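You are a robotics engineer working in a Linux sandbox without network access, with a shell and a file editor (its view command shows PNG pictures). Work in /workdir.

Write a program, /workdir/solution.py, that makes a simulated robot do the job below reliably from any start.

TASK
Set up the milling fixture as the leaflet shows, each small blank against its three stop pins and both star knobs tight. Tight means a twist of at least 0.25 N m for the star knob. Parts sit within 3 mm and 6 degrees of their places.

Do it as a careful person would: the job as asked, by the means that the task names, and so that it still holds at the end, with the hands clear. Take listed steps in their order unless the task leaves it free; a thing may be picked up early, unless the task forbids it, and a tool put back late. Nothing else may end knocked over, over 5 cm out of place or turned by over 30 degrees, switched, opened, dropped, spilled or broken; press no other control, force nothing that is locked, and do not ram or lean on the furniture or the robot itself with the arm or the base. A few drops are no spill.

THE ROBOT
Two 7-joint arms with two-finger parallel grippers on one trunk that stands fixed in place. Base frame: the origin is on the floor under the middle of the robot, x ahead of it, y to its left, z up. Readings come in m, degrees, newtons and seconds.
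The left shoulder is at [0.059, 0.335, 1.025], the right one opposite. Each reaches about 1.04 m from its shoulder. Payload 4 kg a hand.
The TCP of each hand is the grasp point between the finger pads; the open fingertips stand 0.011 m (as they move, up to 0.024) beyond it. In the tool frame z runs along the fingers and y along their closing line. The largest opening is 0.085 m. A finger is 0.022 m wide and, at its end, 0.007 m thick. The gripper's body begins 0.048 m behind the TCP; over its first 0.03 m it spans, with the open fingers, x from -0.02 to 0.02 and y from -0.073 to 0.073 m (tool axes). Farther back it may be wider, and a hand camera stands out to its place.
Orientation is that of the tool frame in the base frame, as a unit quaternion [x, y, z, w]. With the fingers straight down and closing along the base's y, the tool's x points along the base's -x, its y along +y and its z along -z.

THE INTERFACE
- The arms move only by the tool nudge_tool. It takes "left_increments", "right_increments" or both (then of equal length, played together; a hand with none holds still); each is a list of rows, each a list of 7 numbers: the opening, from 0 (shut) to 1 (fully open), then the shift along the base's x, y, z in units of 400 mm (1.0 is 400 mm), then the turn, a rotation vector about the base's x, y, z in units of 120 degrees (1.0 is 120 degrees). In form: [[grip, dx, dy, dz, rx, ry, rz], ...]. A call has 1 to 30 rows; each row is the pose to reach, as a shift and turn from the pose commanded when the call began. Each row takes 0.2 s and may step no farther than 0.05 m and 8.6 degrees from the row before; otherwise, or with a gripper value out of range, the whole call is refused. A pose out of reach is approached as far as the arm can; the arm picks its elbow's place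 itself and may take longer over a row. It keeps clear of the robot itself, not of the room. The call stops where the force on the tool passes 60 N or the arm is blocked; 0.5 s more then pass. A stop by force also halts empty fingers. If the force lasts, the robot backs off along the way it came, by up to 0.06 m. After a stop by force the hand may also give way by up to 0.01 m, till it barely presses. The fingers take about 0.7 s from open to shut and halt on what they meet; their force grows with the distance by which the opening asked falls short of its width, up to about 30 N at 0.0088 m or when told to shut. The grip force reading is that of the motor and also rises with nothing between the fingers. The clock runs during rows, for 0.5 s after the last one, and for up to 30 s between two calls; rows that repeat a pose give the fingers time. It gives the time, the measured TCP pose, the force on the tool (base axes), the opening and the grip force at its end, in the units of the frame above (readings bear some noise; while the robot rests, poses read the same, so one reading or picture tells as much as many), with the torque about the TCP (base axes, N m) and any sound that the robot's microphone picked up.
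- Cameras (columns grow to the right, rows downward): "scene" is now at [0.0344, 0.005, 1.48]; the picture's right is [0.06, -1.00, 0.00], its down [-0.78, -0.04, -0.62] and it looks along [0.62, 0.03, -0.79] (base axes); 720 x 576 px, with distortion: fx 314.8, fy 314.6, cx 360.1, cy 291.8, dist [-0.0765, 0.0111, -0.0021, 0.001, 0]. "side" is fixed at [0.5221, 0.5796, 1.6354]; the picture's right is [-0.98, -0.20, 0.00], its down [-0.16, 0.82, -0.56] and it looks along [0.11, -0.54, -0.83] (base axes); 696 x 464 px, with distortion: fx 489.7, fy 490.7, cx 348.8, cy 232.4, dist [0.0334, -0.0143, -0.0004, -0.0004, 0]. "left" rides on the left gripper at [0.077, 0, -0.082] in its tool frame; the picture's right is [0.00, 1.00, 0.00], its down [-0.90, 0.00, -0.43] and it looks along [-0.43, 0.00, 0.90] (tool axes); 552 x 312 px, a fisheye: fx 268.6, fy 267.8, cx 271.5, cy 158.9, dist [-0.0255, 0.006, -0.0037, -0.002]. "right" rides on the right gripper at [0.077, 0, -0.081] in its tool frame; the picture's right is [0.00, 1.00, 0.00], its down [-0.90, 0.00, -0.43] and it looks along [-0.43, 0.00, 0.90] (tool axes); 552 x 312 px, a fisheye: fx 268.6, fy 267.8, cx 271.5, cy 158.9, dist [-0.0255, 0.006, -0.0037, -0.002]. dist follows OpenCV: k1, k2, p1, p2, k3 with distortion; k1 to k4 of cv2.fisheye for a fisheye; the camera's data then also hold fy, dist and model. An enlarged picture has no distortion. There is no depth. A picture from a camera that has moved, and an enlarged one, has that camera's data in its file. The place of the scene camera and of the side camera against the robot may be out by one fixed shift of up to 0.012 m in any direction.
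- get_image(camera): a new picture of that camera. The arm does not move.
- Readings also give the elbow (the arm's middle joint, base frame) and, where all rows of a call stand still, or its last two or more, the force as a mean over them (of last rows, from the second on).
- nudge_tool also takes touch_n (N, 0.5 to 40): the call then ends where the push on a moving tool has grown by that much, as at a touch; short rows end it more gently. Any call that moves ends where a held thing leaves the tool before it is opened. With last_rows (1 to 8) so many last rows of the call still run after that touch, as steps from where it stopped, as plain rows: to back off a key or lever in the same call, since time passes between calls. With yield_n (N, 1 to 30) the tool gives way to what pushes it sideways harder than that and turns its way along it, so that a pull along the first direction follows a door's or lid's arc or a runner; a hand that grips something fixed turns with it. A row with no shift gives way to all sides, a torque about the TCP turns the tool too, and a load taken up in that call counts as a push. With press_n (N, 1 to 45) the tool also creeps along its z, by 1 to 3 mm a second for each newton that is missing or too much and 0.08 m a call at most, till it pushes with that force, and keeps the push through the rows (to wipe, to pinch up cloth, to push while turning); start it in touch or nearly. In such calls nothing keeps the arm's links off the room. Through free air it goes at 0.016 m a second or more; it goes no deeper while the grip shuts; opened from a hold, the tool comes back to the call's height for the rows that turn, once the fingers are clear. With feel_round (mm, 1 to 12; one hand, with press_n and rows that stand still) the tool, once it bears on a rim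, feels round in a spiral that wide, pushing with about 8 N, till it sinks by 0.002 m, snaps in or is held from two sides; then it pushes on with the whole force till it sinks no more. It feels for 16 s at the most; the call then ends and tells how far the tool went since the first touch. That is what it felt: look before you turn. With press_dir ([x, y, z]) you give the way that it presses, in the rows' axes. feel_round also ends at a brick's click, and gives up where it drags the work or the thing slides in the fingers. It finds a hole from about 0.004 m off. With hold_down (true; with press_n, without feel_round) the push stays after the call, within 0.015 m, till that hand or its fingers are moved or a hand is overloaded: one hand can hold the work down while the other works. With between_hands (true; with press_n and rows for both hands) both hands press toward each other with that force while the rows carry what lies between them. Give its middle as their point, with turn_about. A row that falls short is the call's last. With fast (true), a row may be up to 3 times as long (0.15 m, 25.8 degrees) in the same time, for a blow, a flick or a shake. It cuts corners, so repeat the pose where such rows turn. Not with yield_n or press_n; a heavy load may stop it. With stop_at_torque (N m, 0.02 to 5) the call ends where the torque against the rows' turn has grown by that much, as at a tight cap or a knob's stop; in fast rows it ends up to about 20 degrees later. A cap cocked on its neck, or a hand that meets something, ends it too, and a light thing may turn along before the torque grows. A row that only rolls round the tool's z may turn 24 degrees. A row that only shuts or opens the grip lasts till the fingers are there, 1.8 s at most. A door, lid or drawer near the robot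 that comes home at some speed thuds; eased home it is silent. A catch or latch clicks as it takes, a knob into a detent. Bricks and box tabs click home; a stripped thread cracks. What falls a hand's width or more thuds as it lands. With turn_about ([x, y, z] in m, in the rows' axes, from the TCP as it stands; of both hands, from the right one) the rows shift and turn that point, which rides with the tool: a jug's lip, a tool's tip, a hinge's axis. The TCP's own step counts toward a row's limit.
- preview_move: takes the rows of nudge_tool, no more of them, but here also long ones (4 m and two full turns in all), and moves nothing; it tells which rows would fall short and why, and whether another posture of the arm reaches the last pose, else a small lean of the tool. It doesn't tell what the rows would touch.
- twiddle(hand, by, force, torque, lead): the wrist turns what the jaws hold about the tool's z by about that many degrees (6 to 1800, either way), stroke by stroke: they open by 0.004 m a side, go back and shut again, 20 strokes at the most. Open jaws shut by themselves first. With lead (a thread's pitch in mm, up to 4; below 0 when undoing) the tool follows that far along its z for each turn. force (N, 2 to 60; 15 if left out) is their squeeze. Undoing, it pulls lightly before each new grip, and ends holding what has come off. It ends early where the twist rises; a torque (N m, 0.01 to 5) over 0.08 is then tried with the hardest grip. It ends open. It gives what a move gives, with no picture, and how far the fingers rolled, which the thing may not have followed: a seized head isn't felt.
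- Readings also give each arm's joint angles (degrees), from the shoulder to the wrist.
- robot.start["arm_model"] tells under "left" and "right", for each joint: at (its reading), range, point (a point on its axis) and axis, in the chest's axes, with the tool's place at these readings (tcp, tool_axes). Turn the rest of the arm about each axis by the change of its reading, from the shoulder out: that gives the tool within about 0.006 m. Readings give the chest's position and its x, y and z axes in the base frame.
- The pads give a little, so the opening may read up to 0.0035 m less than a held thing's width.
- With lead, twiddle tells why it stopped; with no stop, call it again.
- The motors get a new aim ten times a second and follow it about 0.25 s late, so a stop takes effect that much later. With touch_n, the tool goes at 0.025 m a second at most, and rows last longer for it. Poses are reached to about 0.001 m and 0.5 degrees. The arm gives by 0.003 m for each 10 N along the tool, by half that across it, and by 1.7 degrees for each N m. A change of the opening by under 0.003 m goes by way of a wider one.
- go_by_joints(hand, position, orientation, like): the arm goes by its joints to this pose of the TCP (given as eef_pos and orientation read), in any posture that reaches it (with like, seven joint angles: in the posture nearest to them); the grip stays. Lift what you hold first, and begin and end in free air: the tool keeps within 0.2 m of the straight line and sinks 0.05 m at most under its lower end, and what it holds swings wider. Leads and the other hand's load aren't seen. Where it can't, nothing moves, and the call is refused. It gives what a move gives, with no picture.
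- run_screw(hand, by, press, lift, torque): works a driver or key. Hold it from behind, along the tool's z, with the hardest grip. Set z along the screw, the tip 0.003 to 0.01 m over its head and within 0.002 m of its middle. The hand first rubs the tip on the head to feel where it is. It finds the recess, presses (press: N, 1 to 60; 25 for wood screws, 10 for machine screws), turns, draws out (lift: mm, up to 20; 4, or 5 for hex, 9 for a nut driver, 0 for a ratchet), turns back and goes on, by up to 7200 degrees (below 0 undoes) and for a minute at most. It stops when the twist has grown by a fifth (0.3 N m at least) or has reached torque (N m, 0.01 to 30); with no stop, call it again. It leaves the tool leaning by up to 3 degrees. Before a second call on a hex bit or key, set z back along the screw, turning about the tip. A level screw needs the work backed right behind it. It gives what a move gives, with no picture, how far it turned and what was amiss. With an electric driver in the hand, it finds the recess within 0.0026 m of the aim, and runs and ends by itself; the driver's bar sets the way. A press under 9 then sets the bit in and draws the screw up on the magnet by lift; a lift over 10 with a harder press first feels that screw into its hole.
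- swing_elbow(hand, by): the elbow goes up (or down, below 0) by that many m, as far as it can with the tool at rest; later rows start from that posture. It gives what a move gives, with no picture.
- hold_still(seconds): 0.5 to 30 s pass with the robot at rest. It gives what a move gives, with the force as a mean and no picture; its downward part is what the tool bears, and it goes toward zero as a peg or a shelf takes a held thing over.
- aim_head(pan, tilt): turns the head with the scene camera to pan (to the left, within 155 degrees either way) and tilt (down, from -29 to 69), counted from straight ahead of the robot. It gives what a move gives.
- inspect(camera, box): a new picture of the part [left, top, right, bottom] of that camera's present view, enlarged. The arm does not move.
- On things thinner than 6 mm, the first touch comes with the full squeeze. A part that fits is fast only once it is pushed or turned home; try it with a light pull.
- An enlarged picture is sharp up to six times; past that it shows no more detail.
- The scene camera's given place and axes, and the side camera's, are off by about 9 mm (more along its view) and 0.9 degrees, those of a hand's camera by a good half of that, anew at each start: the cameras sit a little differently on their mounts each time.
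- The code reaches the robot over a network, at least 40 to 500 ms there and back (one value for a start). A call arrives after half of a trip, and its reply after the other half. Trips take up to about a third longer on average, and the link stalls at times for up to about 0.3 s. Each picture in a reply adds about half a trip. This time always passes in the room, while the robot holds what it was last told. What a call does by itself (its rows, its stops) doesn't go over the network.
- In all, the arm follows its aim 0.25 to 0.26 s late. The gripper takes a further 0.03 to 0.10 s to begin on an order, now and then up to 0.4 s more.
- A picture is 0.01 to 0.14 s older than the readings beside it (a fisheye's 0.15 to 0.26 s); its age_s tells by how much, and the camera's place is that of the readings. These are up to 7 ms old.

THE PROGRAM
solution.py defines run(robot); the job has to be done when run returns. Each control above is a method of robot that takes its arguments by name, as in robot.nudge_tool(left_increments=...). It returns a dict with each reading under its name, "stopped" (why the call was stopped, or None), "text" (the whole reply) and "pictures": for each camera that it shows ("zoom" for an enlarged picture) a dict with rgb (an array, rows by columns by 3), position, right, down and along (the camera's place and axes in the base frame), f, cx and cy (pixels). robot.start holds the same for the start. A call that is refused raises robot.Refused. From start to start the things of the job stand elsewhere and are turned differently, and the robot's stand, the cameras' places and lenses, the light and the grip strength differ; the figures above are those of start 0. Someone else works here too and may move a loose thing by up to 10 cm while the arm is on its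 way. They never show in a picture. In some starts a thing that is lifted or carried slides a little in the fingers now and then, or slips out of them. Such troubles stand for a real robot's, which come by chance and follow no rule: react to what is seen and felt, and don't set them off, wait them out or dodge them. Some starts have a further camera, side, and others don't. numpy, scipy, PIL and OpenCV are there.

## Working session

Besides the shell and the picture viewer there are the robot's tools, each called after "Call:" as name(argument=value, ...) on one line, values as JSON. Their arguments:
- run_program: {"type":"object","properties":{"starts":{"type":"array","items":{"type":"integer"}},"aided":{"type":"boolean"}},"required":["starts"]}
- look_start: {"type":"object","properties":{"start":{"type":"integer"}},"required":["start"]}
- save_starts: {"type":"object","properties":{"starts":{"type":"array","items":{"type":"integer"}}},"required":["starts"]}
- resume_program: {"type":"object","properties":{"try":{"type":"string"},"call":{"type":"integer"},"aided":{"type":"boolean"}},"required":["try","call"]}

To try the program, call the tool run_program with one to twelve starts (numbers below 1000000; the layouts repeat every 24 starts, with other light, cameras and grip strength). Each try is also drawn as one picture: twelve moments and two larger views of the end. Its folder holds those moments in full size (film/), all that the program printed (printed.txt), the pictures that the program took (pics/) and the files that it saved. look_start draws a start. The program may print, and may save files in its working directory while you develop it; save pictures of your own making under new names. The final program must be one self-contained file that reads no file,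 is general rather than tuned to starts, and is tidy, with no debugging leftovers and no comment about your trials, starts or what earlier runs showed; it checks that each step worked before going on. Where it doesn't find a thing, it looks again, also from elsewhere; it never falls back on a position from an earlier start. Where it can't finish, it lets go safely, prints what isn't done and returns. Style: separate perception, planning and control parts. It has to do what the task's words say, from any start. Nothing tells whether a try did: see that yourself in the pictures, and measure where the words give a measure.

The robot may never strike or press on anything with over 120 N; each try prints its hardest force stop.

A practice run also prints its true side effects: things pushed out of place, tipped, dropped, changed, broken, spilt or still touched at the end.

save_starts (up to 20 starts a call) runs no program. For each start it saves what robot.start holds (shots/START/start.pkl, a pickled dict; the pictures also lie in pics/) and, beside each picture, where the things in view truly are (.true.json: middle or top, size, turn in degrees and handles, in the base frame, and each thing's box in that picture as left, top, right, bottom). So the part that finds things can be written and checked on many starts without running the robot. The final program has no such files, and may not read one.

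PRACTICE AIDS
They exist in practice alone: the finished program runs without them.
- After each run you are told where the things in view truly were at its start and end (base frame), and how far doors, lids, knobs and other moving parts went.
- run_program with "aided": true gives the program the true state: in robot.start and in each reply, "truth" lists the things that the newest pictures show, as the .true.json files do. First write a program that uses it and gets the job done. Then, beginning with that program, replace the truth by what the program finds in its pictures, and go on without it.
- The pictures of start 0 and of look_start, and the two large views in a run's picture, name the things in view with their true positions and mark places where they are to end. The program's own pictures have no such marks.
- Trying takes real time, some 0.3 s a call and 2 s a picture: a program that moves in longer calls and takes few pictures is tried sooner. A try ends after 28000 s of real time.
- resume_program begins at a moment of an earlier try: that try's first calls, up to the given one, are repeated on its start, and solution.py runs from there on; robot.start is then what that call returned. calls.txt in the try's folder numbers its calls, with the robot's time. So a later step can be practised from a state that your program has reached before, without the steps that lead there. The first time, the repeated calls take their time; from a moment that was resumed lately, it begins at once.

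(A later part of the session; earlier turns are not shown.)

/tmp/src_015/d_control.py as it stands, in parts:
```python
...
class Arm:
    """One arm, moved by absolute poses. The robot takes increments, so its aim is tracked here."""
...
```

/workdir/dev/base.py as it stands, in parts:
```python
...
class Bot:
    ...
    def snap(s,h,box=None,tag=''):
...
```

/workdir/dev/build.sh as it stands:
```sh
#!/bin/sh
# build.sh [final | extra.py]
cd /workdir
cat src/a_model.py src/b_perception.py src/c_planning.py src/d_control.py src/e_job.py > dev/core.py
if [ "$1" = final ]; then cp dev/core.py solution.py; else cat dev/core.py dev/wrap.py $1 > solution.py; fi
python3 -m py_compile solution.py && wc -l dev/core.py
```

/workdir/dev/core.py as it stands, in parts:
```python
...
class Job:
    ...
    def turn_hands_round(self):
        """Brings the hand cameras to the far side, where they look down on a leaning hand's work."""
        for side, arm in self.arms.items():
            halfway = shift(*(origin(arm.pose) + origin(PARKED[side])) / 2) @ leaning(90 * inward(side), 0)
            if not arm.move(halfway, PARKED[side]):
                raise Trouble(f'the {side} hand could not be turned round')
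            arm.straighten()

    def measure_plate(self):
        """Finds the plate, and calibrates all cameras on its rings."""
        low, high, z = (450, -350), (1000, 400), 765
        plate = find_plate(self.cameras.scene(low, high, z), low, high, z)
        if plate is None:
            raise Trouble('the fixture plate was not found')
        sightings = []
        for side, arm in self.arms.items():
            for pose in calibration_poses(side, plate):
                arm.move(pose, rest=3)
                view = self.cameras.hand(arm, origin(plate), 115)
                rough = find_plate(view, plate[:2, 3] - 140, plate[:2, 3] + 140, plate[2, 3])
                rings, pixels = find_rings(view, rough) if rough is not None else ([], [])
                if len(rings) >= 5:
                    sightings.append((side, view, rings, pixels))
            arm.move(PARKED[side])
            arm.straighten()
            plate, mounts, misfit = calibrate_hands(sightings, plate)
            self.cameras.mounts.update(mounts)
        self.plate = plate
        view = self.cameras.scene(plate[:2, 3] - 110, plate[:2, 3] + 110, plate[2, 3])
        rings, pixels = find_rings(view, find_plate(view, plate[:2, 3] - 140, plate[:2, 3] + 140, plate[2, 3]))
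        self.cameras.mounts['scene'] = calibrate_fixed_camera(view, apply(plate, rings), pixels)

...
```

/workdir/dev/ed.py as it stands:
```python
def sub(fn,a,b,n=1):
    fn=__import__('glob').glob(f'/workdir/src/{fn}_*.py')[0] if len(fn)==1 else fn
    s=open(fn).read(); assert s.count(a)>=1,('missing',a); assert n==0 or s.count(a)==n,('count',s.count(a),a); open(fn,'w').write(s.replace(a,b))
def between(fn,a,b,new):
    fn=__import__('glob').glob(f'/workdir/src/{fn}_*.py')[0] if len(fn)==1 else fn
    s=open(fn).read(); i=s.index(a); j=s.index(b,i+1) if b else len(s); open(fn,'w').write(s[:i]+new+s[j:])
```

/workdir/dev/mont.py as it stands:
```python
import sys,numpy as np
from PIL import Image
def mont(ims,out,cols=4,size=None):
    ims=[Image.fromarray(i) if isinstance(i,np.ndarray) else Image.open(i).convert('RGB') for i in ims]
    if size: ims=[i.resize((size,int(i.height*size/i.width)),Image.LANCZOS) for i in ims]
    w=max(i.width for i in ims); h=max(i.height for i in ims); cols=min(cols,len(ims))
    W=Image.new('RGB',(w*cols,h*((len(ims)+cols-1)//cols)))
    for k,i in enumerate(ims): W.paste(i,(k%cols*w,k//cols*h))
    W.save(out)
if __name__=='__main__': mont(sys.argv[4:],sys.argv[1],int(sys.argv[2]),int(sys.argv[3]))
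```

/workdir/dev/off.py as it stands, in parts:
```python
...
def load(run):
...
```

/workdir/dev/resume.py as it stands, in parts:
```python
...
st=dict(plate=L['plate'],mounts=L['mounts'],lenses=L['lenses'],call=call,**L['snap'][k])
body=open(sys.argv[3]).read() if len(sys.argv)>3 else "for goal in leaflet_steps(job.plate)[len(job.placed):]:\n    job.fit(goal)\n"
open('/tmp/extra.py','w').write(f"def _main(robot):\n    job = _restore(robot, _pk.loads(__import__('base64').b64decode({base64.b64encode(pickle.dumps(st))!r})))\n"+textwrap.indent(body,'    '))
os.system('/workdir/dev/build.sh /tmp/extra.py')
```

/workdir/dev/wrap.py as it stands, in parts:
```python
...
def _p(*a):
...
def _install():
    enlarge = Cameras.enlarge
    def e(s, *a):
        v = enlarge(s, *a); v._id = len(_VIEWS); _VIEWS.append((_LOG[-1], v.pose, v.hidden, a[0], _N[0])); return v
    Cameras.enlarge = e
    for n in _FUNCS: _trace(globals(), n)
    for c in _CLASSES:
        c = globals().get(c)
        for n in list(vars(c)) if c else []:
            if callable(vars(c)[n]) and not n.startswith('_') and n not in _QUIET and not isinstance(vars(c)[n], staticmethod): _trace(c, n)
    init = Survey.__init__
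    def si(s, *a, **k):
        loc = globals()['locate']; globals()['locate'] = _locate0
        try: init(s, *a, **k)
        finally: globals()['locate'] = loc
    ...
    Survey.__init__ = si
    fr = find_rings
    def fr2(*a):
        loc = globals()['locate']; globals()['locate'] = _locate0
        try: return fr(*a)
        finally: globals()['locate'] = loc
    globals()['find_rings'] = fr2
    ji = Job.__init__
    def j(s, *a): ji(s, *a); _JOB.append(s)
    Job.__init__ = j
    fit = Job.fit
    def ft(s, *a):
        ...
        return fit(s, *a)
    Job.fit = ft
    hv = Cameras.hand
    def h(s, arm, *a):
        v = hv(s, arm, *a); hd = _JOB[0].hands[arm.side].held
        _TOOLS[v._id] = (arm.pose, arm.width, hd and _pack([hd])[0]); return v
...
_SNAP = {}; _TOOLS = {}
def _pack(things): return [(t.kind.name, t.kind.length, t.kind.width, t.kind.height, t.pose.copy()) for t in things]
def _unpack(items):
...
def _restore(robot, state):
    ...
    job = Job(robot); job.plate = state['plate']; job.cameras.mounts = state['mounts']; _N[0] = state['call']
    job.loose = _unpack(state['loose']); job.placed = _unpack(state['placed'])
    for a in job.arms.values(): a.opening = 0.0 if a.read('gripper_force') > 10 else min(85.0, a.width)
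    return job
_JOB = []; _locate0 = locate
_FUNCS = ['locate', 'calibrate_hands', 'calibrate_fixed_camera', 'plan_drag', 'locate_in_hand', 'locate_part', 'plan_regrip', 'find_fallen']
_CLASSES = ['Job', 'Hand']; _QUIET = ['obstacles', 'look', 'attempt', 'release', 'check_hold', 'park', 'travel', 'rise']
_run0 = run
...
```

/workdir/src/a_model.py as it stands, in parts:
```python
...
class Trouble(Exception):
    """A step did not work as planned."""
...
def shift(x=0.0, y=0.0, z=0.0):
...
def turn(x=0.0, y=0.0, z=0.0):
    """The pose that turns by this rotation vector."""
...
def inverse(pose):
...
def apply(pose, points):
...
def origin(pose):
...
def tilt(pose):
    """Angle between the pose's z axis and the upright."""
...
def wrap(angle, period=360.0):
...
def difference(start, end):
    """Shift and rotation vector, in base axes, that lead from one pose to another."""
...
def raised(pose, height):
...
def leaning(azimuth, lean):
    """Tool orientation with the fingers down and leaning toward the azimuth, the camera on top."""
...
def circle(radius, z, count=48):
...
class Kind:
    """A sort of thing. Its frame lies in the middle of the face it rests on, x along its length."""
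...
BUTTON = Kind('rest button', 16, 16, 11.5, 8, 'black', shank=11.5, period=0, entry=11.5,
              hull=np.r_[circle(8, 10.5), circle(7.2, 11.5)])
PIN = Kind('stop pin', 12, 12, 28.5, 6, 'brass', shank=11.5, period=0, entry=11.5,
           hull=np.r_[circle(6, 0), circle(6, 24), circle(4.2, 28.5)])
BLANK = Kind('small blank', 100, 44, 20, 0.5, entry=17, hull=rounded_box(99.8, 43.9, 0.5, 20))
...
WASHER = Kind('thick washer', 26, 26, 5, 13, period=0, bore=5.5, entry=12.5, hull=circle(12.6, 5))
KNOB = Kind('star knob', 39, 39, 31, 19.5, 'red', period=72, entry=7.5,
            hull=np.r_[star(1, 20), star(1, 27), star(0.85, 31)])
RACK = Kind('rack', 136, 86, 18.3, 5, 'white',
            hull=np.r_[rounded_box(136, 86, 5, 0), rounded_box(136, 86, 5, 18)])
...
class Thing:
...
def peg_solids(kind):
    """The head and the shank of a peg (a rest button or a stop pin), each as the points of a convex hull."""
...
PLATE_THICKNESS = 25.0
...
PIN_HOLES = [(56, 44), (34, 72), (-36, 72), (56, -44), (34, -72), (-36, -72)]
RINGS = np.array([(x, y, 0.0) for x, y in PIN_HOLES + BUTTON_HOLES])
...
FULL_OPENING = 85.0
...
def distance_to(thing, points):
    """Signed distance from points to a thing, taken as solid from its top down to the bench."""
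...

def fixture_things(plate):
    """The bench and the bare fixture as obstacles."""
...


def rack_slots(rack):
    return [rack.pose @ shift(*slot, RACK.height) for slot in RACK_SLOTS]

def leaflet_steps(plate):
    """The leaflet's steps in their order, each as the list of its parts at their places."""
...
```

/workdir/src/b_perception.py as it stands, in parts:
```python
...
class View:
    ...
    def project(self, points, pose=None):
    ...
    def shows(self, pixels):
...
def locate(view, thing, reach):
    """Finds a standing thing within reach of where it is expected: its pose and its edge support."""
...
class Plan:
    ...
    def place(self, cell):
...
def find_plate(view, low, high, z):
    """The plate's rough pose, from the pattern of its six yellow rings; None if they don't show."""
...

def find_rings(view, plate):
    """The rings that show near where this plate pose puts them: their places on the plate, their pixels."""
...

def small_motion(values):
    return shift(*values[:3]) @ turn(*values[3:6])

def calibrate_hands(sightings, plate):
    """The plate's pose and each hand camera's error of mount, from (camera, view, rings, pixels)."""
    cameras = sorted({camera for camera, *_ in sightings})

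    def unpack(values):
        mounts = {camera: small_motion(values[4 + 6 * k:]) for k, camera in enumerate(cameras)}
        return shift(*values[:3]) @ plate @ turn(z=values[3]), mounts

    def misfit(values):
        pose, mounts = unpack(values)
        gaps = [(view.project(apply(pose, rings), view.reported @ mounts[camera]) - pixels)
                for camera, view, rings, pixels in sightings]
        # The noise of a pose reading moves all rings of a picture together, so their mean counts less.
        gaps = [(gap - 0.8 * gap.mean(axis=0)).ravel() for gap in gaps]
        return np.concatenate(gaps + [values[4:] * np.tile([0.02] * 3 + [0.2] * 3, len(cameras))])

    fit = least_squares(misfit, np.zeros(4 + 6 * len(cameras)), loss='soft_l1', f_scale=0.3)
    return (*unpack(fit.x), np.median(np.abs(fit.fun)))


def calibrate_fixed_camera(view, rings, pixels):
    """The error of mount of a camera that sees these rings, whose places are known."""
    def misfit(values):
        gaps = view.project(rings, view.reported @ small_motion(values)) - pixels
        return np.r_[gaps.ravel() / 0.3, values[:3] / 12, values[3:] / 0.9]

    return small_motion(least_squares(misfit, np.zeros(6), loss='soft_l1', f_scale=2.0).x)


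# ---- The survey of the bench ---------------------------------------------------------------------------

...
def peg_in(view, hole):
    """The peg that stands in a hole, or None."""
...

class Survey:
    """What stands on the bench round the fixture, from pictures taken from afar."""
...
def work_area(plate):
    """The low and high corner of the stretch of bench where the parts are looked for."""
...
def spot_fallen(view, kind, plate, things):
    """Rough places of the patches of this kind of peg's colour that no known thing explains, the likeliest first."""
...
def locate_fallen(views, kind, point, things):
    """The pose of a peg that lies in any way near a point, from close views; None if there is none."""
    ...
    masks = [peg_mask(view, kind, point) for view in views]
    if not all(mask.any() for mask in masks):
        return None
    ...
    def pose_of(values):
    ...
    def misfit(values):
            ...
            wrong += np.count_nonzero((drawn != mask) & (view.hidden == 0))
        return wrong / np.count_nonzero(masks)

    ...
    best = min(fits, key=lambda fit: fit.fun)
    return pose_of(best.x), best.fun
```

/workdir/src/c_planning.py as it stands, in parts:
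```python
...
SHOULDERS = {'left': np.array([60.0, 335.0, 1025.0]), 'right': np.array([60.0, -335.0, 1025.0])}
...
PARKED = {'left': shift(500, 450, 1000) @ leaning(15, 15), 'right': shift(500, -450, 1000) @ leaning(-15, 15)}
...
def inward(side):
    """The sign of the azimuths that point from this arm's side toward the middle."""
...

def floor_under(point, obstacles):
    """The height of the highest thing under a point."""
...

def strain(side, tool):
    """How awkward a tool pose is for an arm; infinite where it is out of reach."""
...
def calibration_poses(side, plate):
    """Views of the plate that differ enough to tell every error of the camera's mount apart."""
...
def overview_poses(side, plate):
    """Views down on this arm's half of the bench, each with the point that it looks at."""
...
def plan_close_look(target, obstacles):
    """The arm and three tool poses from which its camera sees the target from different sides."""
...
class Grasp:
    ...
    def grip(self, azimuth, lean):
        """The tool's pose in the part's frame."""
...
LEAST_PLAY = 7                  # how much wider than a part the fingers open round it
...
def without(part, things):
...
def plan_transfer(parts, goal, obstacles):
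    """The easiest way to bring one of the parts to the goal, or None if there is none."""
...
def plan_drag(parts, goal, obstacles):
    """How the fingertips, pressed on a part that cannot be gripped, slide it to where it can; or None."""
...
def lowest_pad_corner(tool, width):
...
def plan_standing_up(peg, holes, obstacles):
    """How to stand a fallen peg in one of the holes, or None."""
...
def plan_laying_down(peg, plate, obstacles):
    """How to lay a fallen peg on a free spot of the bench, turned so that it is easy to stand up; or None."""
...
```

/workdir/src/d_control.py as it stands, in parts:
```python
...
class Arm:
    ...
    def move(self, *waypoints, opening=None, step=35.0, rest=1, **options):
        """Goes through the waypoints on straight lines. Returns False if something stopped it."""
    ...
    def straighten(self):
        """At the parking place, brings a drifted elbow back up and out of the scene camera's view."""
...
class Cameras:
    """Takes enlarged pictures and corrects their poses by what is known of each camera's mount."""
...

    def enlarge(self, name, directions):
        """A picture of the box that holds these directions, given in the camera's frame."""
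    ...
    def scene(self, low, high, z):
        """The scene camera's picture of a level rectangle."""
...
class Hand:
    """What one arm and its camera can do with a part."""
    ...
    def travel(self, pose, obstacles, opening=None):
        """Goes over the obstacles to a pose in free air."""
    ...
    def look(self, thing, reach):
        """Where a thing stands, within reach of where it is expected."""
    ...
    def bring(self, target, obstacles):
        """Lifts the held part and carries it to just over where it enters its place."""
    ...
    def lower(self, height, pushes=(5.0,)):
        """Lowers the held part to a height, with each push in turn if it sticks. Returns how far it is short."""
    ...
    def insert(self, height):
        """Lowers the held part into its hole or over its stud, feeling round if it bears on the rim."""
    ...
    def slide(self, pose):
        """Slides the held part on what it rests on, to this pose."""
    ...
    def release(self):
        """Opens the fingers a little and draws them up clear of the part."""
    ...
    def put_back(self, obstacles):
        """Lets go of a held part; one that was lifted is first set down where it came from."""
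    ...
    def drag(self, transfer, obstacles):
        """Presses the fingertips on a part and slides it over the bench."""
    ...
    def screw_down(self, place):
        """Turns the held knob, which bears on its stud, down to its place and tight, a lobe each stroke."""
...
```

```bash
cd /workdir/dev; grep -h calibrate_hands ../runs/01[15]_*/trace.txt | sed "s/{.*}//" | awk '{print $3, $(NF-1)}' | tr '\n' ';'; cat > ../src/e_job.py <<'E'
# ======================================================================================================
# The job
# ======================================================================================================

SEARCH_AREA = (450, -350), (1000, 400), 765     # corners and rough height of where a fixture can be worked on
SNUG = 0.9                      # the pins have play, so a blank is pushed this far past its first touch


class Job:
    def __init__(self, robot):
        self.arms = {side: Arm(robot, side) for side in SHOULDERS}
        self.cameras = Cameras(robot)
        self.hands = {side: Hand(arm, self.cameras) for side, arm in self.arms.items()}
        self.plate = None
        self.views = []             # the scene camera's latest pictures of the bench
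        self.loose = []             # what stands round the fixture
        self.fallen = []            # a peg that lies where it fell
        self.fitted = []            # parts that felt right in their places, but have not been seen there yet
        self.placed = []            # parts that have been seen in their places
        self.emptied = []           # places from which a washer has been fetched

    def obstacles(self):
        return fixture_things(self.plate) + self.loose + self.fitted + self.placed + list(map(bounds, self.fallen))

    def stock(self, kind):
        return [thing for thing in self.loose
                if thing.kind is kind and all(distance_to(thing, place) > 0 for place in self.emptied)]

    def park(self, side):
        arm = self.arms[side]
        if np.linalg.norm(difference(arm.pose, PARKED[side])[0]) > 20:
            self.hands[side].travel(PARKED[side], self.obstacles())
            arm.straighten()

    def use(self, side):
        """The hand on this side, with the other one out of its way."""
        self.park('left' if side == 'right' else 'right')
        return self.hands[side]

    # ---- Getting ready ---------------------------------------------------------------------------------

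    def turn_hands_round(self):
        """Brings the hand cameras to the far side, where they look down on a leaning hand's work."""
        for side, arm in self.arms.items():
            across = shift(*(origin(arm.pose) + origin(PARKED[side])) / 2) @ leaning(90 * inward(side), 0)
            if not arm.move(across, PARKED[side]):
                raise Trouble(f'the {side} hand could not be turned round')
            arm.straighten()

    def sight_plate(self):
        """The plate's rough pose and a sighting of its rings by the scene camera."""
        for pan, down in ((0, 50), (15, 45), (-15, 55), (0, 40)):
            plate = find_plate(self.cameras.scene(*SEARCH_AREA), *SEARCH_AREA)
            sighting = plate is not None and sight_rings('scene', self.cameras.scene(*plate_area(plate)), plate)
            if sighting:
                return plate, sighting
            self.cameras.turn_head(pan, down)
        raise Trouble('the fixture plate was not found')

    def measure_plate(self):
        """Finds the plate, and calibrates all cameras on its rings."""
        plate, from_afar = self.sight_plate()
        sightings = []
        for side, arm in self.arms.items():
            for higher in (0, 25, 50):
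                new = []
                for pose in calibration_poses(side, plate):
                    arm.move(raised(pose, higher), rest=3)
                    new.append(sight_rings(side, self.cameras.hand(arm, origin(plate), 115), plate))
                new = list(filter(None, new))
                result = calibrate_hands(sightings + new, plate) if len(new) >= 4 else None
                if result:
                    break
            arm.move(PARKED[side])
            arm.straighten()
            if not result:
                raise Trouble(f'the {side} camera could not measure the plate')
            sightings += new
            plate, mounts = result
            self.cameras.mounts.update(mounts)
        self.plate = plate
        self.cameras.mounts['scene'] = calibrate_fixed_camera(from_afar, plate)

    # ---- Looking ---------------------------------------------------------------------------------------

    def take_stock(self, goals=()):
        """With both hands out of the way, sees what is on the bench and which of the goals are filled."""
        for side in self.arms:
            self.park(side)
        low, high = work_area(self.plate)
        middle, bench = self.plate[1, 3], self.plate[2, 3] - PLATE_THICKNESS
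        self.views = [self.cameras.scene(low, (high[0], middle + 70), bench),
                      self.cameras.scene((low[0], middle - 70), high, bench)]
        self.loose, self.fallen = Survey(self.views, self.plate).things, []
        if goals:
            view = self.cameras.scene(*plate_area(raised(self.plate, goals[0].pose[2, 3] - self.plate[2, 3])))
            for goal in goals:
                self.note(goal, find_at(view, goal))

    def note(self, goal, part):
        """Records the part that was seen at a goal, as placed or as still to be put right."""
        if part:
            offset, rotation = difference(goal.pose, part.pose)
            true = np.linalg.norm(offset) < 3.5 and (goal.kind.period != 180 or abs(rotation[2]) < 4)
            if true and (goal in self.fitted or goal.kind not in (BLANK, KNOB)):
                self.placed.append(goal)
            else:
                self.loose.append(part)
        self.fitted = without(goal, self.fitted)

    def close_views(self, point):
        """Pictures of a point from three sides by a hand's camera; none if no hand reaches."""
        side, poses = plan_close_look(point, self.obstacles()) or (None, [])
        for pose in poses:
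            self.use(side).travel(pose, self.obstacles(), 70)
            yield self.cameras.hand(self.arms[side], point, 70)

    def overviews(self):
        """Pictures of the whole bench from above, by the hands' cameras."""
        for side, arm in self.arms.items():
            for pose, target in overview_poses(side, self.plate):
                self.use(side).travel(pose, self.obstacles(), FULL_OPENING)
                yield self.cameras.hand(arm, target, 230)

    def search_parts(self, goals):
        """Looks for missing parts from nearer by: at their goals, then all over the bench."""
        kind = goals[0].kind
        for goal in goals:
            if all(distance_to(part, origin(goal.pose)) > 0 for part in self.stock(kind)):
                parts = (find_at(view, goal) for view in self.close_views(origin(goal.pose)))
                self.note(goal, next(filter(None, parts), None))
        if len(self.stock(kind)) < len(self.open(goals)):
            self.emptied = []
            self.loose += [thing for thing in Survey(list(self.overviews()), self.plate).things
                           if all(distance_to(known, origin(thing.pose)) > 0 for known in self.stock(thing.kind))]

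    def search_peg(self, goals):
        """Looks for a peg that is neither in its rack nor in its place."""
        kind = goals[0].kind
        for view in itertools.chain(self.views, self.overviews()):
            for spot in spot_fallen(view, kind, self.plate, self.obstacles())[:2]:
                peg = locate_fallen(list(self.close_views(spot)), kind, spot, self.obstacles())
                if peg:
                    return peg
        return None

    # ---- Working ---------------------------------------------------------------------------------------

    def open(self, goals):
        return [goal for goal in goals if goal not in self.placed]

    def do_step(self, goals):
        """One step of the leaflet: fits its parts, checks them by sight and makes good what went wrong."""
        for _ in range(10):
            try:
                self.advance(self.open(goals))
            except Trouble as trouble:
                print(f'Trying again, as {trouble}.')
                self.let_go()
            self.take_stock(self.open(goals))
            if not self.open(goals):
                return
        raise Trouble(f'a {goals[0].kind.name} could not be fitted')

    def advance(self, goals):
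        """Fits parts at the goals, or else does what makes a part ready to be taken."""
        kind = goals[0].kind
        if len(self.stock(kind)) < len(goals):
            if kind.shank and self.rescue(self.search_peg(goals), goals):
                return
            if not self.fallen:
                self.search_parts(goals)
        for goal in self.open(goals):
            there = [part for part in self.stock(kind) if distance_to(part, origin(goal.pose)) < 0]
            transfer = plan_transfer(there or self.stock(kind), goal, self.obstacles())
            if transfer is None:
                return self.drag_clear(goal)
            self.fit(transfer, goal, bool(there))

    def fit(self, transfer, goal, there):
        """Takes a part, brings it to its goal unless it is there already, and seats it."""
        hand, kind, height = self.use(transfer.side), goal.kind, goal.pose[2, 3]
        if kind is WASHER:
            self.emptied.append(origin(transfer.part.pose))
        hand.grip(transfer, self.obstacles())
        self.loose.remove(transfer.part)
        if kind is BLANK:
            self.seat_blank(hand, transfer, goal)
        elif kind is KNOB:
            if not there:
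                hand.bring(transfer.target, self.obstacles())
                if abs(hand.lower(height) - kind.entry) > 2.5:
                    raise Trouble('the star knob does not bear squarely on its stud')
            hand.screw_down(goal.pose)
            hand.release()
        else:
            hand.bring(transfer.target, self.obstacles())
            hand.insert(height + max(-0.3, 1 - lowest_pad_corner(transfer.grip, transfer.width)))
            hand.release()
        self.fitted.append(goal)

    def seat_blank(self, hand, transfer, goal):
        """Lays the held blank on its buttons and slides it against its pins, until it is seen to lie snug."""
        side = np.sign(apply(inverse(self.plate), origin(goal.pose))[1])
        toward_pins = self.plate[:3, :3] @ [1, side, 0]
        hand.bring(shift(*-2.5 * toward_pins) @ transfer.target, self.obstacles())
        if hand.lower(goal.pose[2, 3] - 1, (3.0, 6.0)) > 10:
            raise Trouble('the small blank did not come down on its buttons')
        hand.taken_from = None
        for tries_left in (3, 2, 1, 0):
            hand.slide(shift(*SNUG * toward_pins) @ transfer.target)
            hand.release()
            blank = Thing(BLANK, hand.look(Thing(BLANK, transfer.target), 6.0))
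            if np.abs(press_on_pins(blank, self.plate) - SNUG).max() < 0.85 or not tries_left:
                break
            hand.grip(replace(transfer, part=blank, play=LEAST_PLAY), [])

    def drag_clear(self, goal):
        """Slides a part away from whatever keeps the fingers from gripping it."""
        transfer = not goal.kind.shank and plan_drag(self.stock(goal.kind), goal, self.obstacles())
        if not transfer:
            raise Trouble(f'no {goal.kind.name} lies where it can be taken')
        self.use(transfer.side).drag(transfer, self.obstacles())

    def rescue(self, peg, goals):
        """Stands a fallen peg in a free hole, or first lays it where that can be done. Tells if it could."""
        if peg is None:
            return False
        for goal in goals:
            if tilt(peg.pose) < 6 and np.linalg.norm(difference(goal.pose, peg.pose)[0]) < 2:
                self.placed.append(goal)
                return True
        obstacles = self.obstacles()
        slots = [slot for rack in self.stock(RACK) for slot in rack_slots(rack)]
        holes = [hole for hole in slots + [goal.pose for goal in goals]
                 if floor_under(origin(hole), obstacles) < hole[2, 3] + 2]
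        transfer = plan_standing_up(peg, holes, obstacles) or plan_laying_down(peg, self.plate, obstacles)
        self.fallen = [peg]
        if transfer is None:
            return False
        hand = self.use(transfer.side)
        hand.grip(transfer, self.obstacles())
        hand.bring(transfer.target, obstacles)
        hand.insert(transfer.target[2, 3])
        hand.release()
        return True

    def let_go(self):
        for hand in self.hands.values():
            try:
                hand.put_back(self.obstacles())
            except Trouble as trouble:
                print(f'While a part was being put back, {trouble}.')
                if hand.held:
                    hand.release()

    def report(self, trouble):
        missing = [(len(step) - sum(part.kind is step[0].kind for part in self.placed), step[0].kind.name)
                   for step in leaflet_steps(np.eye(4))]
        print(f'Stopped, as {trouble}. Not fitted:', ', '.join(f'{count} x {name}' for count, name in missing if count))


def run(robot):
    job = Job(robot)
    try:
        job.turn_hands_round()
        job.measure_plate()
        job.take_stock()
        for goals in leaflet_steps(job.plate):
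            job.do_step(goals)
        print('The fixture is set up.')
    except Trouble as trouble:
        job.report(trouble)
E
python3 - <<'E'
from ed import *
between('b',"def find_rings","def small_motion",'''def plate_area(plate, size=110):
    return plate[:2, 3] - size, plate[:2, 3] + size, plate[2, 3]


@dataclass
class Sighting:
    """The rings that one picture shows."""
    camera: str
    view: View
    rings: np.ndarray           # their places on the plate
    pixels: np.ndarray


def sight_rings(camera, view, rough):
    """Finds the rings of a plate whose pose is roughly known; None if too few show."""
    plate = find_plate(view, *plate_area(rough, 140))
    rings, pixels = [], []
    for index, ring in enumerate(RINGS if plate is not None else []):
        radius, colour = (8.5, 'yellow') if index < len(PIN_HOLES) else (9.4, 'black')
        flat = Kind('ring', 2 * radius, 2 * radius, 0, radius, colour, period=0, hull=circle(radius, 0, 40))
        pose, support = locate(view, Thing(flat, plate @ shift(*ring)), 4.0)
        if support > 0.7 and view.shows(view.project(apply(pose, flat.hull))).mean() > 0.8:
            rings.append(ring)
            pixels.append(view.project(origin(pose)))
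    return Sighting(camera, view, np.array(rings), np.array(pixels)) if len(rings) >= 5 else None


''')
between('b',"def calibrate_hands","# ---- The survey",'''def calibrate_hands(sightings, plate):
    """The plate's exact pose and each hand camera's error of mount; None if the sightings don't agree."""
    cameras = sorted({sighting.camera for sighting in sightings})

    def unpack(values):
        mounts = {camera: small_motion(values[4 + 6 * k:]) for k, camera in enumerate(cameras)}
        return shift(*values[:3]) @ plate @ turn(z=values[3]), mounts

    def misfit(values):
        pose, mounts = unpack(values)
        gaps = [sighting.gaps(pose, mounts[sighting.camera]) for sighting in sightings]
        # The noise of a pose reading moves all rings of a picture together, so their mean counts less.
        gaps = [(gap - 0.8 * gap.mean(axis=0)).ravel() for gap in gaps]
        return np.concatenate(gaps + [values[4:] * np.tile([0.02] * 3 + [0.2] * 3, len(cameras))])

    fit = least_squares(misfit, np.zeros(4 + 6 * len(cameras)), loss='soft_l1', f_scale=0.3)
    return unpack(fit.x) if np.median(np.abs(fit.fun)) < 0.8 else None


def calibrate_fixed_camera(sighting, plate):
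    """The error of mount of a camera, from its sighting of a plate whose pose is known."""
    def misfit(values):
        return np.r_[sighting.gaps(plate, small_motion(values)).ravel() / 0.3, values[:3] / 12, values[3:] / 0.9]

    return small_motion(least_squares(misfit, np.zeros(6), loss='soft_l1', f_scale=2.0).x)


''')
sub('b',"""    pixels: np.ndarray

""","""    pixels: np.ndarray

    def gaps(self, plate, mount):
        return self.view.project(apply(plate, self.rings), self.view.reported @ mount) - self.pixels

""")
sub('b',"class Survey:",'''def find_at(view, goal):
    """The part that stands at or near its goal, or None."""
    if goal.kind.shank:
        peg = peg_in(view, goal.pose)
        return peg if peg and peg.kind is goal.kind else None
    for reach in (3.0, 12.0):
        pose, support = locate(view, goal, reach)
        if support > 0.55:
            return Thing(goal.kind, pose)
    return None


class Survey:''')
sub('b',"""    return pose_of(best.x), best.fun
""","""    return settled(Thing(kind, pose_of(best.x)), things) if best.fun < 0.35 else None


def settled(peg, things):
    \"\"\"The peg exactly upright, level or upside down and on its floor, if it was measured nearly so.\"\"\"
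    axis, middle = peg.pose[:3, 2], [0, 0, peg.kind.height / 2]
    angle = tilt(peg.pose)
    if abs(wrap(angle, 90)) < 10:
        angle -= wrap(angle, 90)
    yaw = np.degrees(np.arctan2(axis[1], axis[0]))
    pose = shift(*apply(peg.pose, middle)) @ turn(z=yaw) @ turn(y=angle) @ inverse(shift(*middle))
    gap = apply(pose, np.concatenate(peg_solids(peg.kind)))[:, 2].min() - floor_under(apply(pose, middle), things)
    return Thing(peg.kind, raised(pose, -gap) if abs(gap) < 2.5 else pose)
""")
sub('b',"    if not all(mask.any() for mask in masks):","    if not masks or not all(mask.any() for mask in masks):")
sub('b',"np.count_nonzero(masks)","sum(map(np.count_nonzero, masks))")
between('c',"def floor_under","def strain","")
sub('a',"def fixture_things",'''def floor_under(point, things):
    """The height of the highest thing under a point."""
    return max(thing.top for thing in things if distance_to(thing, np.r_[point[:2], -1000]) < 0)


def bounds(peg):
    """An upright cylinder round a peg that lies in any way."""
    points = apply(peg.pose, np.concatenate(peg_solids(peg.kind)))
    low, high = points.min(axis=0), points.max(axis=0)
    radius = np.linalg.norm((points - (low + high) / 2)[:, :2], axis=1).max()
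    return Thing(Kind('fallen peg', 2 * radius, 2 * radius, (high - low)[2] / 2, radius), shift(*(low + high) / 2))


def fixture_things''')
sub('d',"    def enlarge(self",'''    def turn_head(self, pan, down):
        self.robot.aim_head(pan=pan, tilt=down)
        self.lenses['scene'] = self.robot.get_image(camera='scene')['pictures']['scene']

    def enlarge(self''')
# harness
w='/workdir/dev/wrap.py'
sub(w,"fr = find_rings","fr = sight_rings"); sub(w,"globals()['find_rings'] = fr2","globals()['sight_rings'] = fr2")
between(w,"    fit = Job.fit","    hv = Cameras.hand",'''    def snap(name):
        f = getattr(Job, name)
        def g(s, *a):
            _SNAP[_N[0]] = dict(loose=_pack(s.loose), placed=_pack(s.placed), fitted=_pack(s.fitted)); _p('## snapshot', _N[0], len(s.placed), len(s.fitted))
            return f(s, *a)
        setattr(Job, name, g)
    snap('fit'); snap('advance')
''')
sub(w,"""    job.loose = _unpack(state['loose']); job.placed = _unpack(state['placed'])
""","""    job.loose = _unpack(state['loose']); job.steps = leaflet_steps(job.plate)
    same = lambda items: [g for s in job.steps for g in s if any(np.allclose(g.pose, t.pose) for t in _unpack(items))]
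    job.placed = same(state['placed']); job.fitted = same(state.get('fitted', []))
""")
sub(w,"_FUNCS = ['locate', 'calibrate_hands', 'calibrate_fixed_camera', 'plan_drag', 'locate_in_hand', 'locate_part', 'plan_regrip', 'find_fallen']","_FUNCS = ['locate', 'calibrate_hands', 'plan_drag', 'spot_fallen', 'locate_fallen', 'settled', 'plan_standing_up', 'plan_laying_down', 'press_on_pins']")
sub(w,"'attempt', ","'stock', 'use', 'open', 'note', 'close_views', 'overviews', 'sight_plate', ")
sub(w,"if callable(vars(c)[n])","if callable(vars(c)[n])")
sub(w,"v = hv(s, arm, *a); hd","v = hv(s, arm, *a); _VIEWS[v._id] = _VIEWS[v._id][:2] + (v.hidden,) + _VIEWS[v._id][3:]; hd")
sub('a',"def rack_slots",'''def press_on_pins(blank, plate):
    """How far a blank on the fixture stands past touching each of its three pins, were they fixed."""
    gaps = distance_to(blank, apply(plate, [(x, y, 0) for x, y in PIN_HOLES])) - PIN.width / 2
    return -np.sort(gaps)[:3]


def rack_slots''')
sub('/workdir/dev/resume.py','"for goal in leaflet_steps(job.plate)[len(job.placed):]:\\n    job.fit(goal)\\n"','"for goals in job.steps:\\n    if job.open(goals): job.do_step(goals)\\n"')
E
cat > /tmp/body.py <<'E'
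goals = job.steps[0]
job.take_stock(job.open(goals))
for _ in range(4):
    if len(job.stock(BUTTON)) >= len(job.open(goals)): break
    try: job.rescue(job.search_peg(job.open(goals)), job.open(goals))
    except Trouble as t: print(t); job.let_go()
    job.take_stock(job.open(goals))
E
python3 resume.py ../runs/015_start4 58 /tmp/body.py
```

```text
[6] 0.11);[12] 0.13);[6] 0.14);[12] 0.15);[6] 0.12);[12] 0.13);[6] 0.12);[12] 0.13);[6] 0.10);[12] 0.12);[6] 0.11);[12] 0.12);[6] 0.11);[12] 0.12);[6] 0.16);[12] 0.12);[6] 0.13);[12] 0.14);[6] 0.10);[12] 0.12);[6] 0.11);[12] 0.12);[6] 0.11);[12] 0.13);[6] 0.12);[12] 0.12);[6] 0.13);[12] 0.14);1645 dev/core.py
```

```bash
cd /workdir/dev; cat > plan_test.py <<'E'
from off import *
import time
from collections import Counter
for r in sys.argv[1:]:
    r,_,i=r.partition(':'); i=int(i or 14)
    L=load(r); vs=[view(L,i,False),view(L,i+1,False)]; plate=L['plate']; t0=time.time(); loose=Survey(vs,plate).things; placed=[]
    print(r,{k[-5:]:v for k,v in Counter(t.kind.name for t in loose).items()},f'{time.time()-t0:.1f}s',[[s for v in vs for s in spot_fallen(v,k,plate,fixture_things(plate)+loose)] for k in (BUTTON,PIN)] if i==14 else '')
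    for g in sum(leaflet_steps(plate),[]):
        t0=time.time(); ob=fixture_things(plate)+loose+placed; parts=[t for t in loose if t.kind is g.kind]
        T=plan_transfer(parts,g,ob); placed.append(g)
        if T is None:
            if not parts: continue
            D=plan_drag(parts,g,ob); print('  NONE',g.kind.name,D and (f(D.part.pose),f(D.target),f(D.target@D.grip)),f'{time.time()-t0:.1f}s',end=' '); continue
        loose.remove(T.part); a=T.part.pose@T.grip
        print(f'{T.side[0]}{T.cost:.1f}/{180-tilt(a):.0f}/{T.play}',end=' ')
    print()
E
python3 plan_test.py ../runs/015_start* ../runs/016_start2 ../runs/011_start[1589] ../runs/015_start11:56
```

```text
../runs/015_start0 {'rack': 2, 'utton': 6, 'p pin': 6, ' knob': 2, 'clamp': 2, 'blank': 2, ' tray': 2, 'asher': 2, 'kdrop': 13} 3.2s [[], [array([1044.58,  456.07,  746.06])]]
l1.3/29/16 l1.3/22/15 l1.7/22/16 l0.0/22/16 l0.0/22/16 l0.9/29/16 r1.1/29/16 l0.6/22/15 r0.1/22/16 l0.5/22/16 r0.3/22/16 r0.4/22/16 l0.7/15/15 r2.4/15/9 l2.6/29/16 r1.2/22/16 l4.5/29/13 l3.3/22/13 r0.0/22/15 l0.0/22/16 
../runs/015_start10 {'rack': 2, 'utton': 6, 'p pin': 6, ' knob': 2, 'clamp': 2, 'blank': 2, ' tray': 2, 'asher': 2, 'kdrop': 13} 3.3s [[], [array([1046.05,  457.5 ,  745.92])]]
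r1.3/22/16 l1.3/22/16 l1.7/22/16 l0.0/22/16 l0.0/22/16 l0.9/29/16 r1.1/29/16 l1.0/29/15 r0.1/22/16 r0.8/22/16 r0.3/22/16 r0.4/22/16 l0.7/15/16 r4.7/15/8 l2.6/29/16 r1.0/22/16 l4.8/29/13 r3.3/22/12 r0.0/22/16 l0.0/22/16 
../runs/015_start11 {'rack': 2, 'p pin': 6, 'utton': 6, ' knob': 2, 'clamp': 2, 'blank': 2, ' tray': 2, 'asher': 2, 'kdrop': 13} 3.1s [[], [array([1043.21,  471.93,  747.09])]]
r1.3/22/16 l1.2/22/15 l1.6/22/15 l0.0/22/15 l0.0/22/16 l0.9/29/16 r1.1/29/15 l0.8/29/16 r0.2/22/15 r0.8/22/16 r0.3/22/16 r0.4/22/16 l0.7/15/12 r1.2/15/16 l2.4/29/16 r1.1/22/16 l4.8/29/13 r3.4/22/13 r0.0/22/16 l0.1/22/16 
../runs/015_start27 {'rack': 2, 'utton': 6, 'p pin': 6, ' knob': 2, 'clamp': 2, 'blank': 2, ' tray': 2, 'asher': 2, 'kdrop': 12} 3.1s [[], [array([1043.24,  467.77,  746.59])]]
l1.3/29/15 l1.3/22/15 l1.7/22/16 l0.0/22/16 l0.0/22/16 l0.9/29/16 r1.1/29/15 l0.7/29/16 r0.1/22/16 r0.8/22/15 r0.3/22/16 r0.4/22/16 l0.7/15/16 r1.2/15/11 l2.4/29/16 r1.0/22/16 l4.6/29/13 l3.3/22/13 r0.0/22/16 l0.0/22/16 
../runs/015_start28 {'rack': 2, 'utton': 6, 'p pin': 6, ' knob': 2, 'clamp': 2, 'blank': 2, ' tray': 2, 'asher': 2, 'kdrop': 13} 3.3s [[array([643.66, 100.52, 748.26])], [array([1044.93,  458.81,  746.26])]]
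r1.3/22/15 l1.2/22/15 l1.6/22/15 l0.0/22/15 l0.0/22/16 l0.9/29/16 r1.1/29/15 l0.7/29/16 r0.2/22/16 l0.6/22/16 r0.3/22/16 r0.4/22/16 l0.7/15/16 r0.9/15/16 l2.4/29/16 r1.0/22/16 l4.7/29/13 l3.5/22/13 l0.2/22/16 l4.6/43/9 
../runs/015_start3 {'rack': 2, 'p pin': 6, 'utton': 6, ' knob': 2, 'clamp': 2, 'blank': 2, ' tray': 2, 'asher': 2, 'kdrop': 13} 3.3s [[], [array([1042.46,  467.14,  746.91])]]
l1.3/29/15 l1.3/22/15 l1.7/22/16 l0.0/22/16 l0.0/22/16 l0.9/29/16 r1.1/29/15 l0.7/29/16 r0.2/22/15 r0.8/22/16 r0.3/22/16 r0.4/22/16 l0.7/15/16 r1.1/15/11 l2.4/29/16 r0.9/22/16 l4.6/29/13 l3.3/22/13 r0.0/22/16 l0.1/22/16 
../runs/015_start4 {'rack': 2, 'utton': 6, 'p pin': 6, ' knob': 2, 'clamp': 2, 'blank': 2, ' tray': 2, 'asher': 2, 'kdrop': 13} 3.1s [[], [array([1043.7 ,  458.23,  747.17])]]
r1.3/22/15 l1.3/22/15 l1.7/22/15 l0.0/22/15 l0.0/22/16 l0.9/29/16 r1.1/29/15 l0.7/29/16 r0.1/22/16 l0.6/22/16 r0.3/22/16 r0.4/22/16 l0.7/15/16 r0.9/15/16 l2.4/29/16 r1.0/22/16 l4.7/29/13 l3.5/22/13 l0.2/22/16 l4.1/36/7 
../runs/015_start7 {'rack': 2, 'utton': 6, 'p pin': 6, ' knob': 2, 'clamp': 2, 'blank': 2, ' tray': 2, 'asher': 2, 'kdrop': 13} 3.2s [[], [array([1044.8 ,  457.44,  746.04])]]
l1.3/29/16 l1.3/22/16 l1.7/22/16 l0.0/22/16 l0.0/22/16 l0.9/29/16 r1.1/29/16 l0.8/29/16 r0.2/22/16 l0.7/22/16 r0.3/22/16 r0.4/22/16 r2.4/22/16 l3.6/29/16 l2.4/29/16 r1.0/22/16 l4.5/29/13 l3.2/22/13 r0.1/22/16 l0.1/22/16 
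../runs/016_start2 {'rack': 2, 'p pin': 6, 'utton': 6, ' knob': 2, 'clamp': 2, 'blank': 2, ' tray': 2, 'asher': 2, 'kdrop': 13} 3.3s [[], [array([1043.44,  457.54,  746.51])]]
r1.3/22/16 l1.3/22/15 l1.6/22/15 l0.0/22/15 l0.0/22/16 l0.9/29/16 r1.1/29/16 l0.8/29/15 r0.2/22/16 r0.8/22/16 r0.3/22/16 r0.4/22/16 r2.6/22/15   NONE small blank ('<771.7 183.7 740.0 h-1.5 t0.0>', '<771.7 208.7 740.0 h-1.5 t0.0>', '<776.4 208.6 786.5 h-1.5 t165.0>') 0.2s l2.7/29/16 r1.0/22/16 l4.8/29/13 r3.4/22/13 r0.0/22/16 l2.4/29/8 
../runs/011_start1 {'rack': 2, 'utton': 6, 'p pin': 6, ' knob': 2, 'clamp': 2, 'blank': 2, ' tray': 2, 'asher': 2, 'kdrop': 13} 3.4s [[], [array([1045.37,  458.38,  747.02])]]
l1.3/29/16 l1.3/22/16 l1.7/22/16 l0.0/22/16 l0.0/22/16 l0.9/29/16 r1.1/29/16 l0.8/29/15 r0.1/22/16 r0.8/22/16 r0.3/22/16 r0.4/22/16 l0.9/15/11 r0.8/15/16 l2.7/29/16 r2.0/29/15 l4.6/29/13 l3.3/22/13 r0.1/22/16 l0.1/22/16 
../runs/011_start5 {'rack': 2, 'utton': 6, 'p pin': 6, ' knob': 2, 'clamp': 2, 'blank': 2, ' tray': 2, 'asher': 2, 'kdrop': 12} 3.3s [[], [array([1043.52,  456.87,  746.89])]]
r1.2/22/15 l1.3/22/16 l1.7/22/15 l0.0/22/15 l0.0/22/16 l0.9/29/16 l1.0/22/16 l0.6/22/16 r0.1/22/15 r0.8/22/16 r0.3/22/16 r0.4/22/16 l1.8/22/16 r4.1/29/16 l2.9/29/16 r1.0/22/16 l5.3/29/10 r3.0/22/13 r0.0/22/16 l2.9/15/12 
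../runs/011_start8 {'rack': 2, 'utton': 6, 'p pin': 6, ' knob': 2, 'clamp': 2, 'blank': 2, ' tray': 2, 'asher': 2, 'kdrop': 13} 3.3s [[], [array([1044.67,  457.11,  746.63])]]
r1.0/22/16 r1.2/29/16 l1.7/22/16 l0.0/22/16 l0.0/22/16 l0.9/29/16 r1.1/29/16 l0.8/29/16 r0.2/22/16 r0.8/22/16 r0.3/22/16 r0.4/22/16 l0.7/15/16 r1.1/15/16 l2.7/29/16 r1.1/22/16 l4.8/29/13 r3.3/22/13 r0.0/22/16 l4.1/36/7 
../runs/011_start9 {'rack': 2, 'utton': 6, 'p pin': 6, ' knob': 2, 'clamp': 2, 'blank': 2, ' tray': 2, 'asher': 2, 'kdrop': 13} 3.3s [[], [array([1043.08,  463.85,  746.72])]]
r1.1/22/16 r1.2/22/16 l1.7/22/15 l0.0/22/15 l0.0/22/16 l0.9/29/16 r1.1/29/15 l1.0/29/16 r0.1/22/16 r0.8/22/16 r0.3/22/16 r0.4/22/16 l0.7/15/16 r1.6/22/16 l2.4/29/16 r1.3/22/16 l4.9/29/13 r3.1/22/13 r0.0/22/16 l0.1/22/16 
../runs/015_start11 {'rack': 2, ' knob': 2, 'clamp': 2, 'blank': 1, ' tray': 2, 'asher': 2, 'kdrop': 13} 2.9s 
  NONE small blank ('<920.1 -187.9 740.6 h2.1 t0.0>', '<911.5 -164.4 740.6 h2.1 t0.0>', '<905.8 -164.6 786.0 h2.1 t137.0>') 0.4s   NONE small blank ('<920.1 -187.9 740.6 h2.1 t0.0>', '<911.5 -164.4 740.6 h2.1 t0.0>', '<905.8 -164.6 786.0 h2.1 t137.0>') 0.4s l2.4/29/16 r1.1/22/16 l4.8/29/13 r3.4/22/13 r0.0/22/16 l0.1/22/16 
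```

Call:
resume_program(try="015_start4", call=58, aided=true)

```text
start 4: the program ran to its end; ended at 172 s after 36 calls; force stops 0; side effects: none; picture: runs/017_start4/film.png
truly, at the start (base frame, m): rest button middle [0.583, 0.341, 0.759], turned -105.0 degrees; rest button middle [0.571, 0.297, 0.759], turned -105.0 degrees; rest button middle [0.559, 0.253, 0.759], turned -105.0 degrees; rest button middle [0.628, 0.329, 0.759], turned -105.0 degrees; rest button middle [0.616, 0.285, 0.759], turned -105.0 degrees; rest button middle [0.603, 0.241, 0.759], turned -105.0 degrees; stop pin middle [0.561, -0.156, 0.767], turned -93.0 degrees; stop pin middle [0.558, -0.202, 0.767], turned -93.0 degrees; stop pin middle [0.556, -0.248, 0.767], turned -93.0 degrees; stop pin middle [0.607, -0.158, 0.767], turned -93.0 degrees; stop pin middle [0.604, -0.204, 0.767], turned -93.0 degrees; stop pin middle [0.602, -0.25, 0.767], turned -93.0 degrees; small blank middle [0.738, 0.227, 0.75], turned -111.0 degrees; bridge clamp middle [0.822, 0.307, 0.747], turned 13.0 degrees; thick washer middle [0.546, 0.075, 0.754], turned -92.0 degrees; small blank middle [0.772, -0.156, 0.75], turned -100.0 degrees
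truly, at the end (base frame, m): rest button middle [0.583, 0.341, 0.759], turned -105.0 degrees; rest button middle [0.571, 0.297, 0.759], turned -105.0 degrees; rest button middle [0.559, 0.253, 0.759], turned -105.0 degrees; rest button middle [0.723, 0.094, 0.765], turned -67.0 degrees; rest button middle [0.616, 0.285, 0.759], turned -105.0 degrees; rest button middle [0.755, 0.0, 0.765], turned -137.0 degrees; stop pin middle [0.561, -0.156, 0.767], turned -93.0 degrees; stop pin middle [0.558, -0.202, 0.767], turned -93.0 degrees; stop pin middle [0.556, -0.248, 0.767], turned -93.0 degrees; stop pin middle [0.607, -0.158, 0.767], turned -93.0 degrees; stop pin middle [0.604, -0.204, 0.767], turned -93.0 degrees; stop pin middle [0.602, -0.25, 0.767], turned -93.0 degrees; small blank middle [0.738, 0.227, 0.75], turned -111.0 degrees; bridge clamp middle [0.822, 0.307, 0.747], turned 13.0 degrees; thick washer middle [0.546, 0.075, 0.754], turned -92.0 degrees; small blank middle [0.772, -0.156, 0.75], turned -100.0 degrees
real 74s cpu 9s
```

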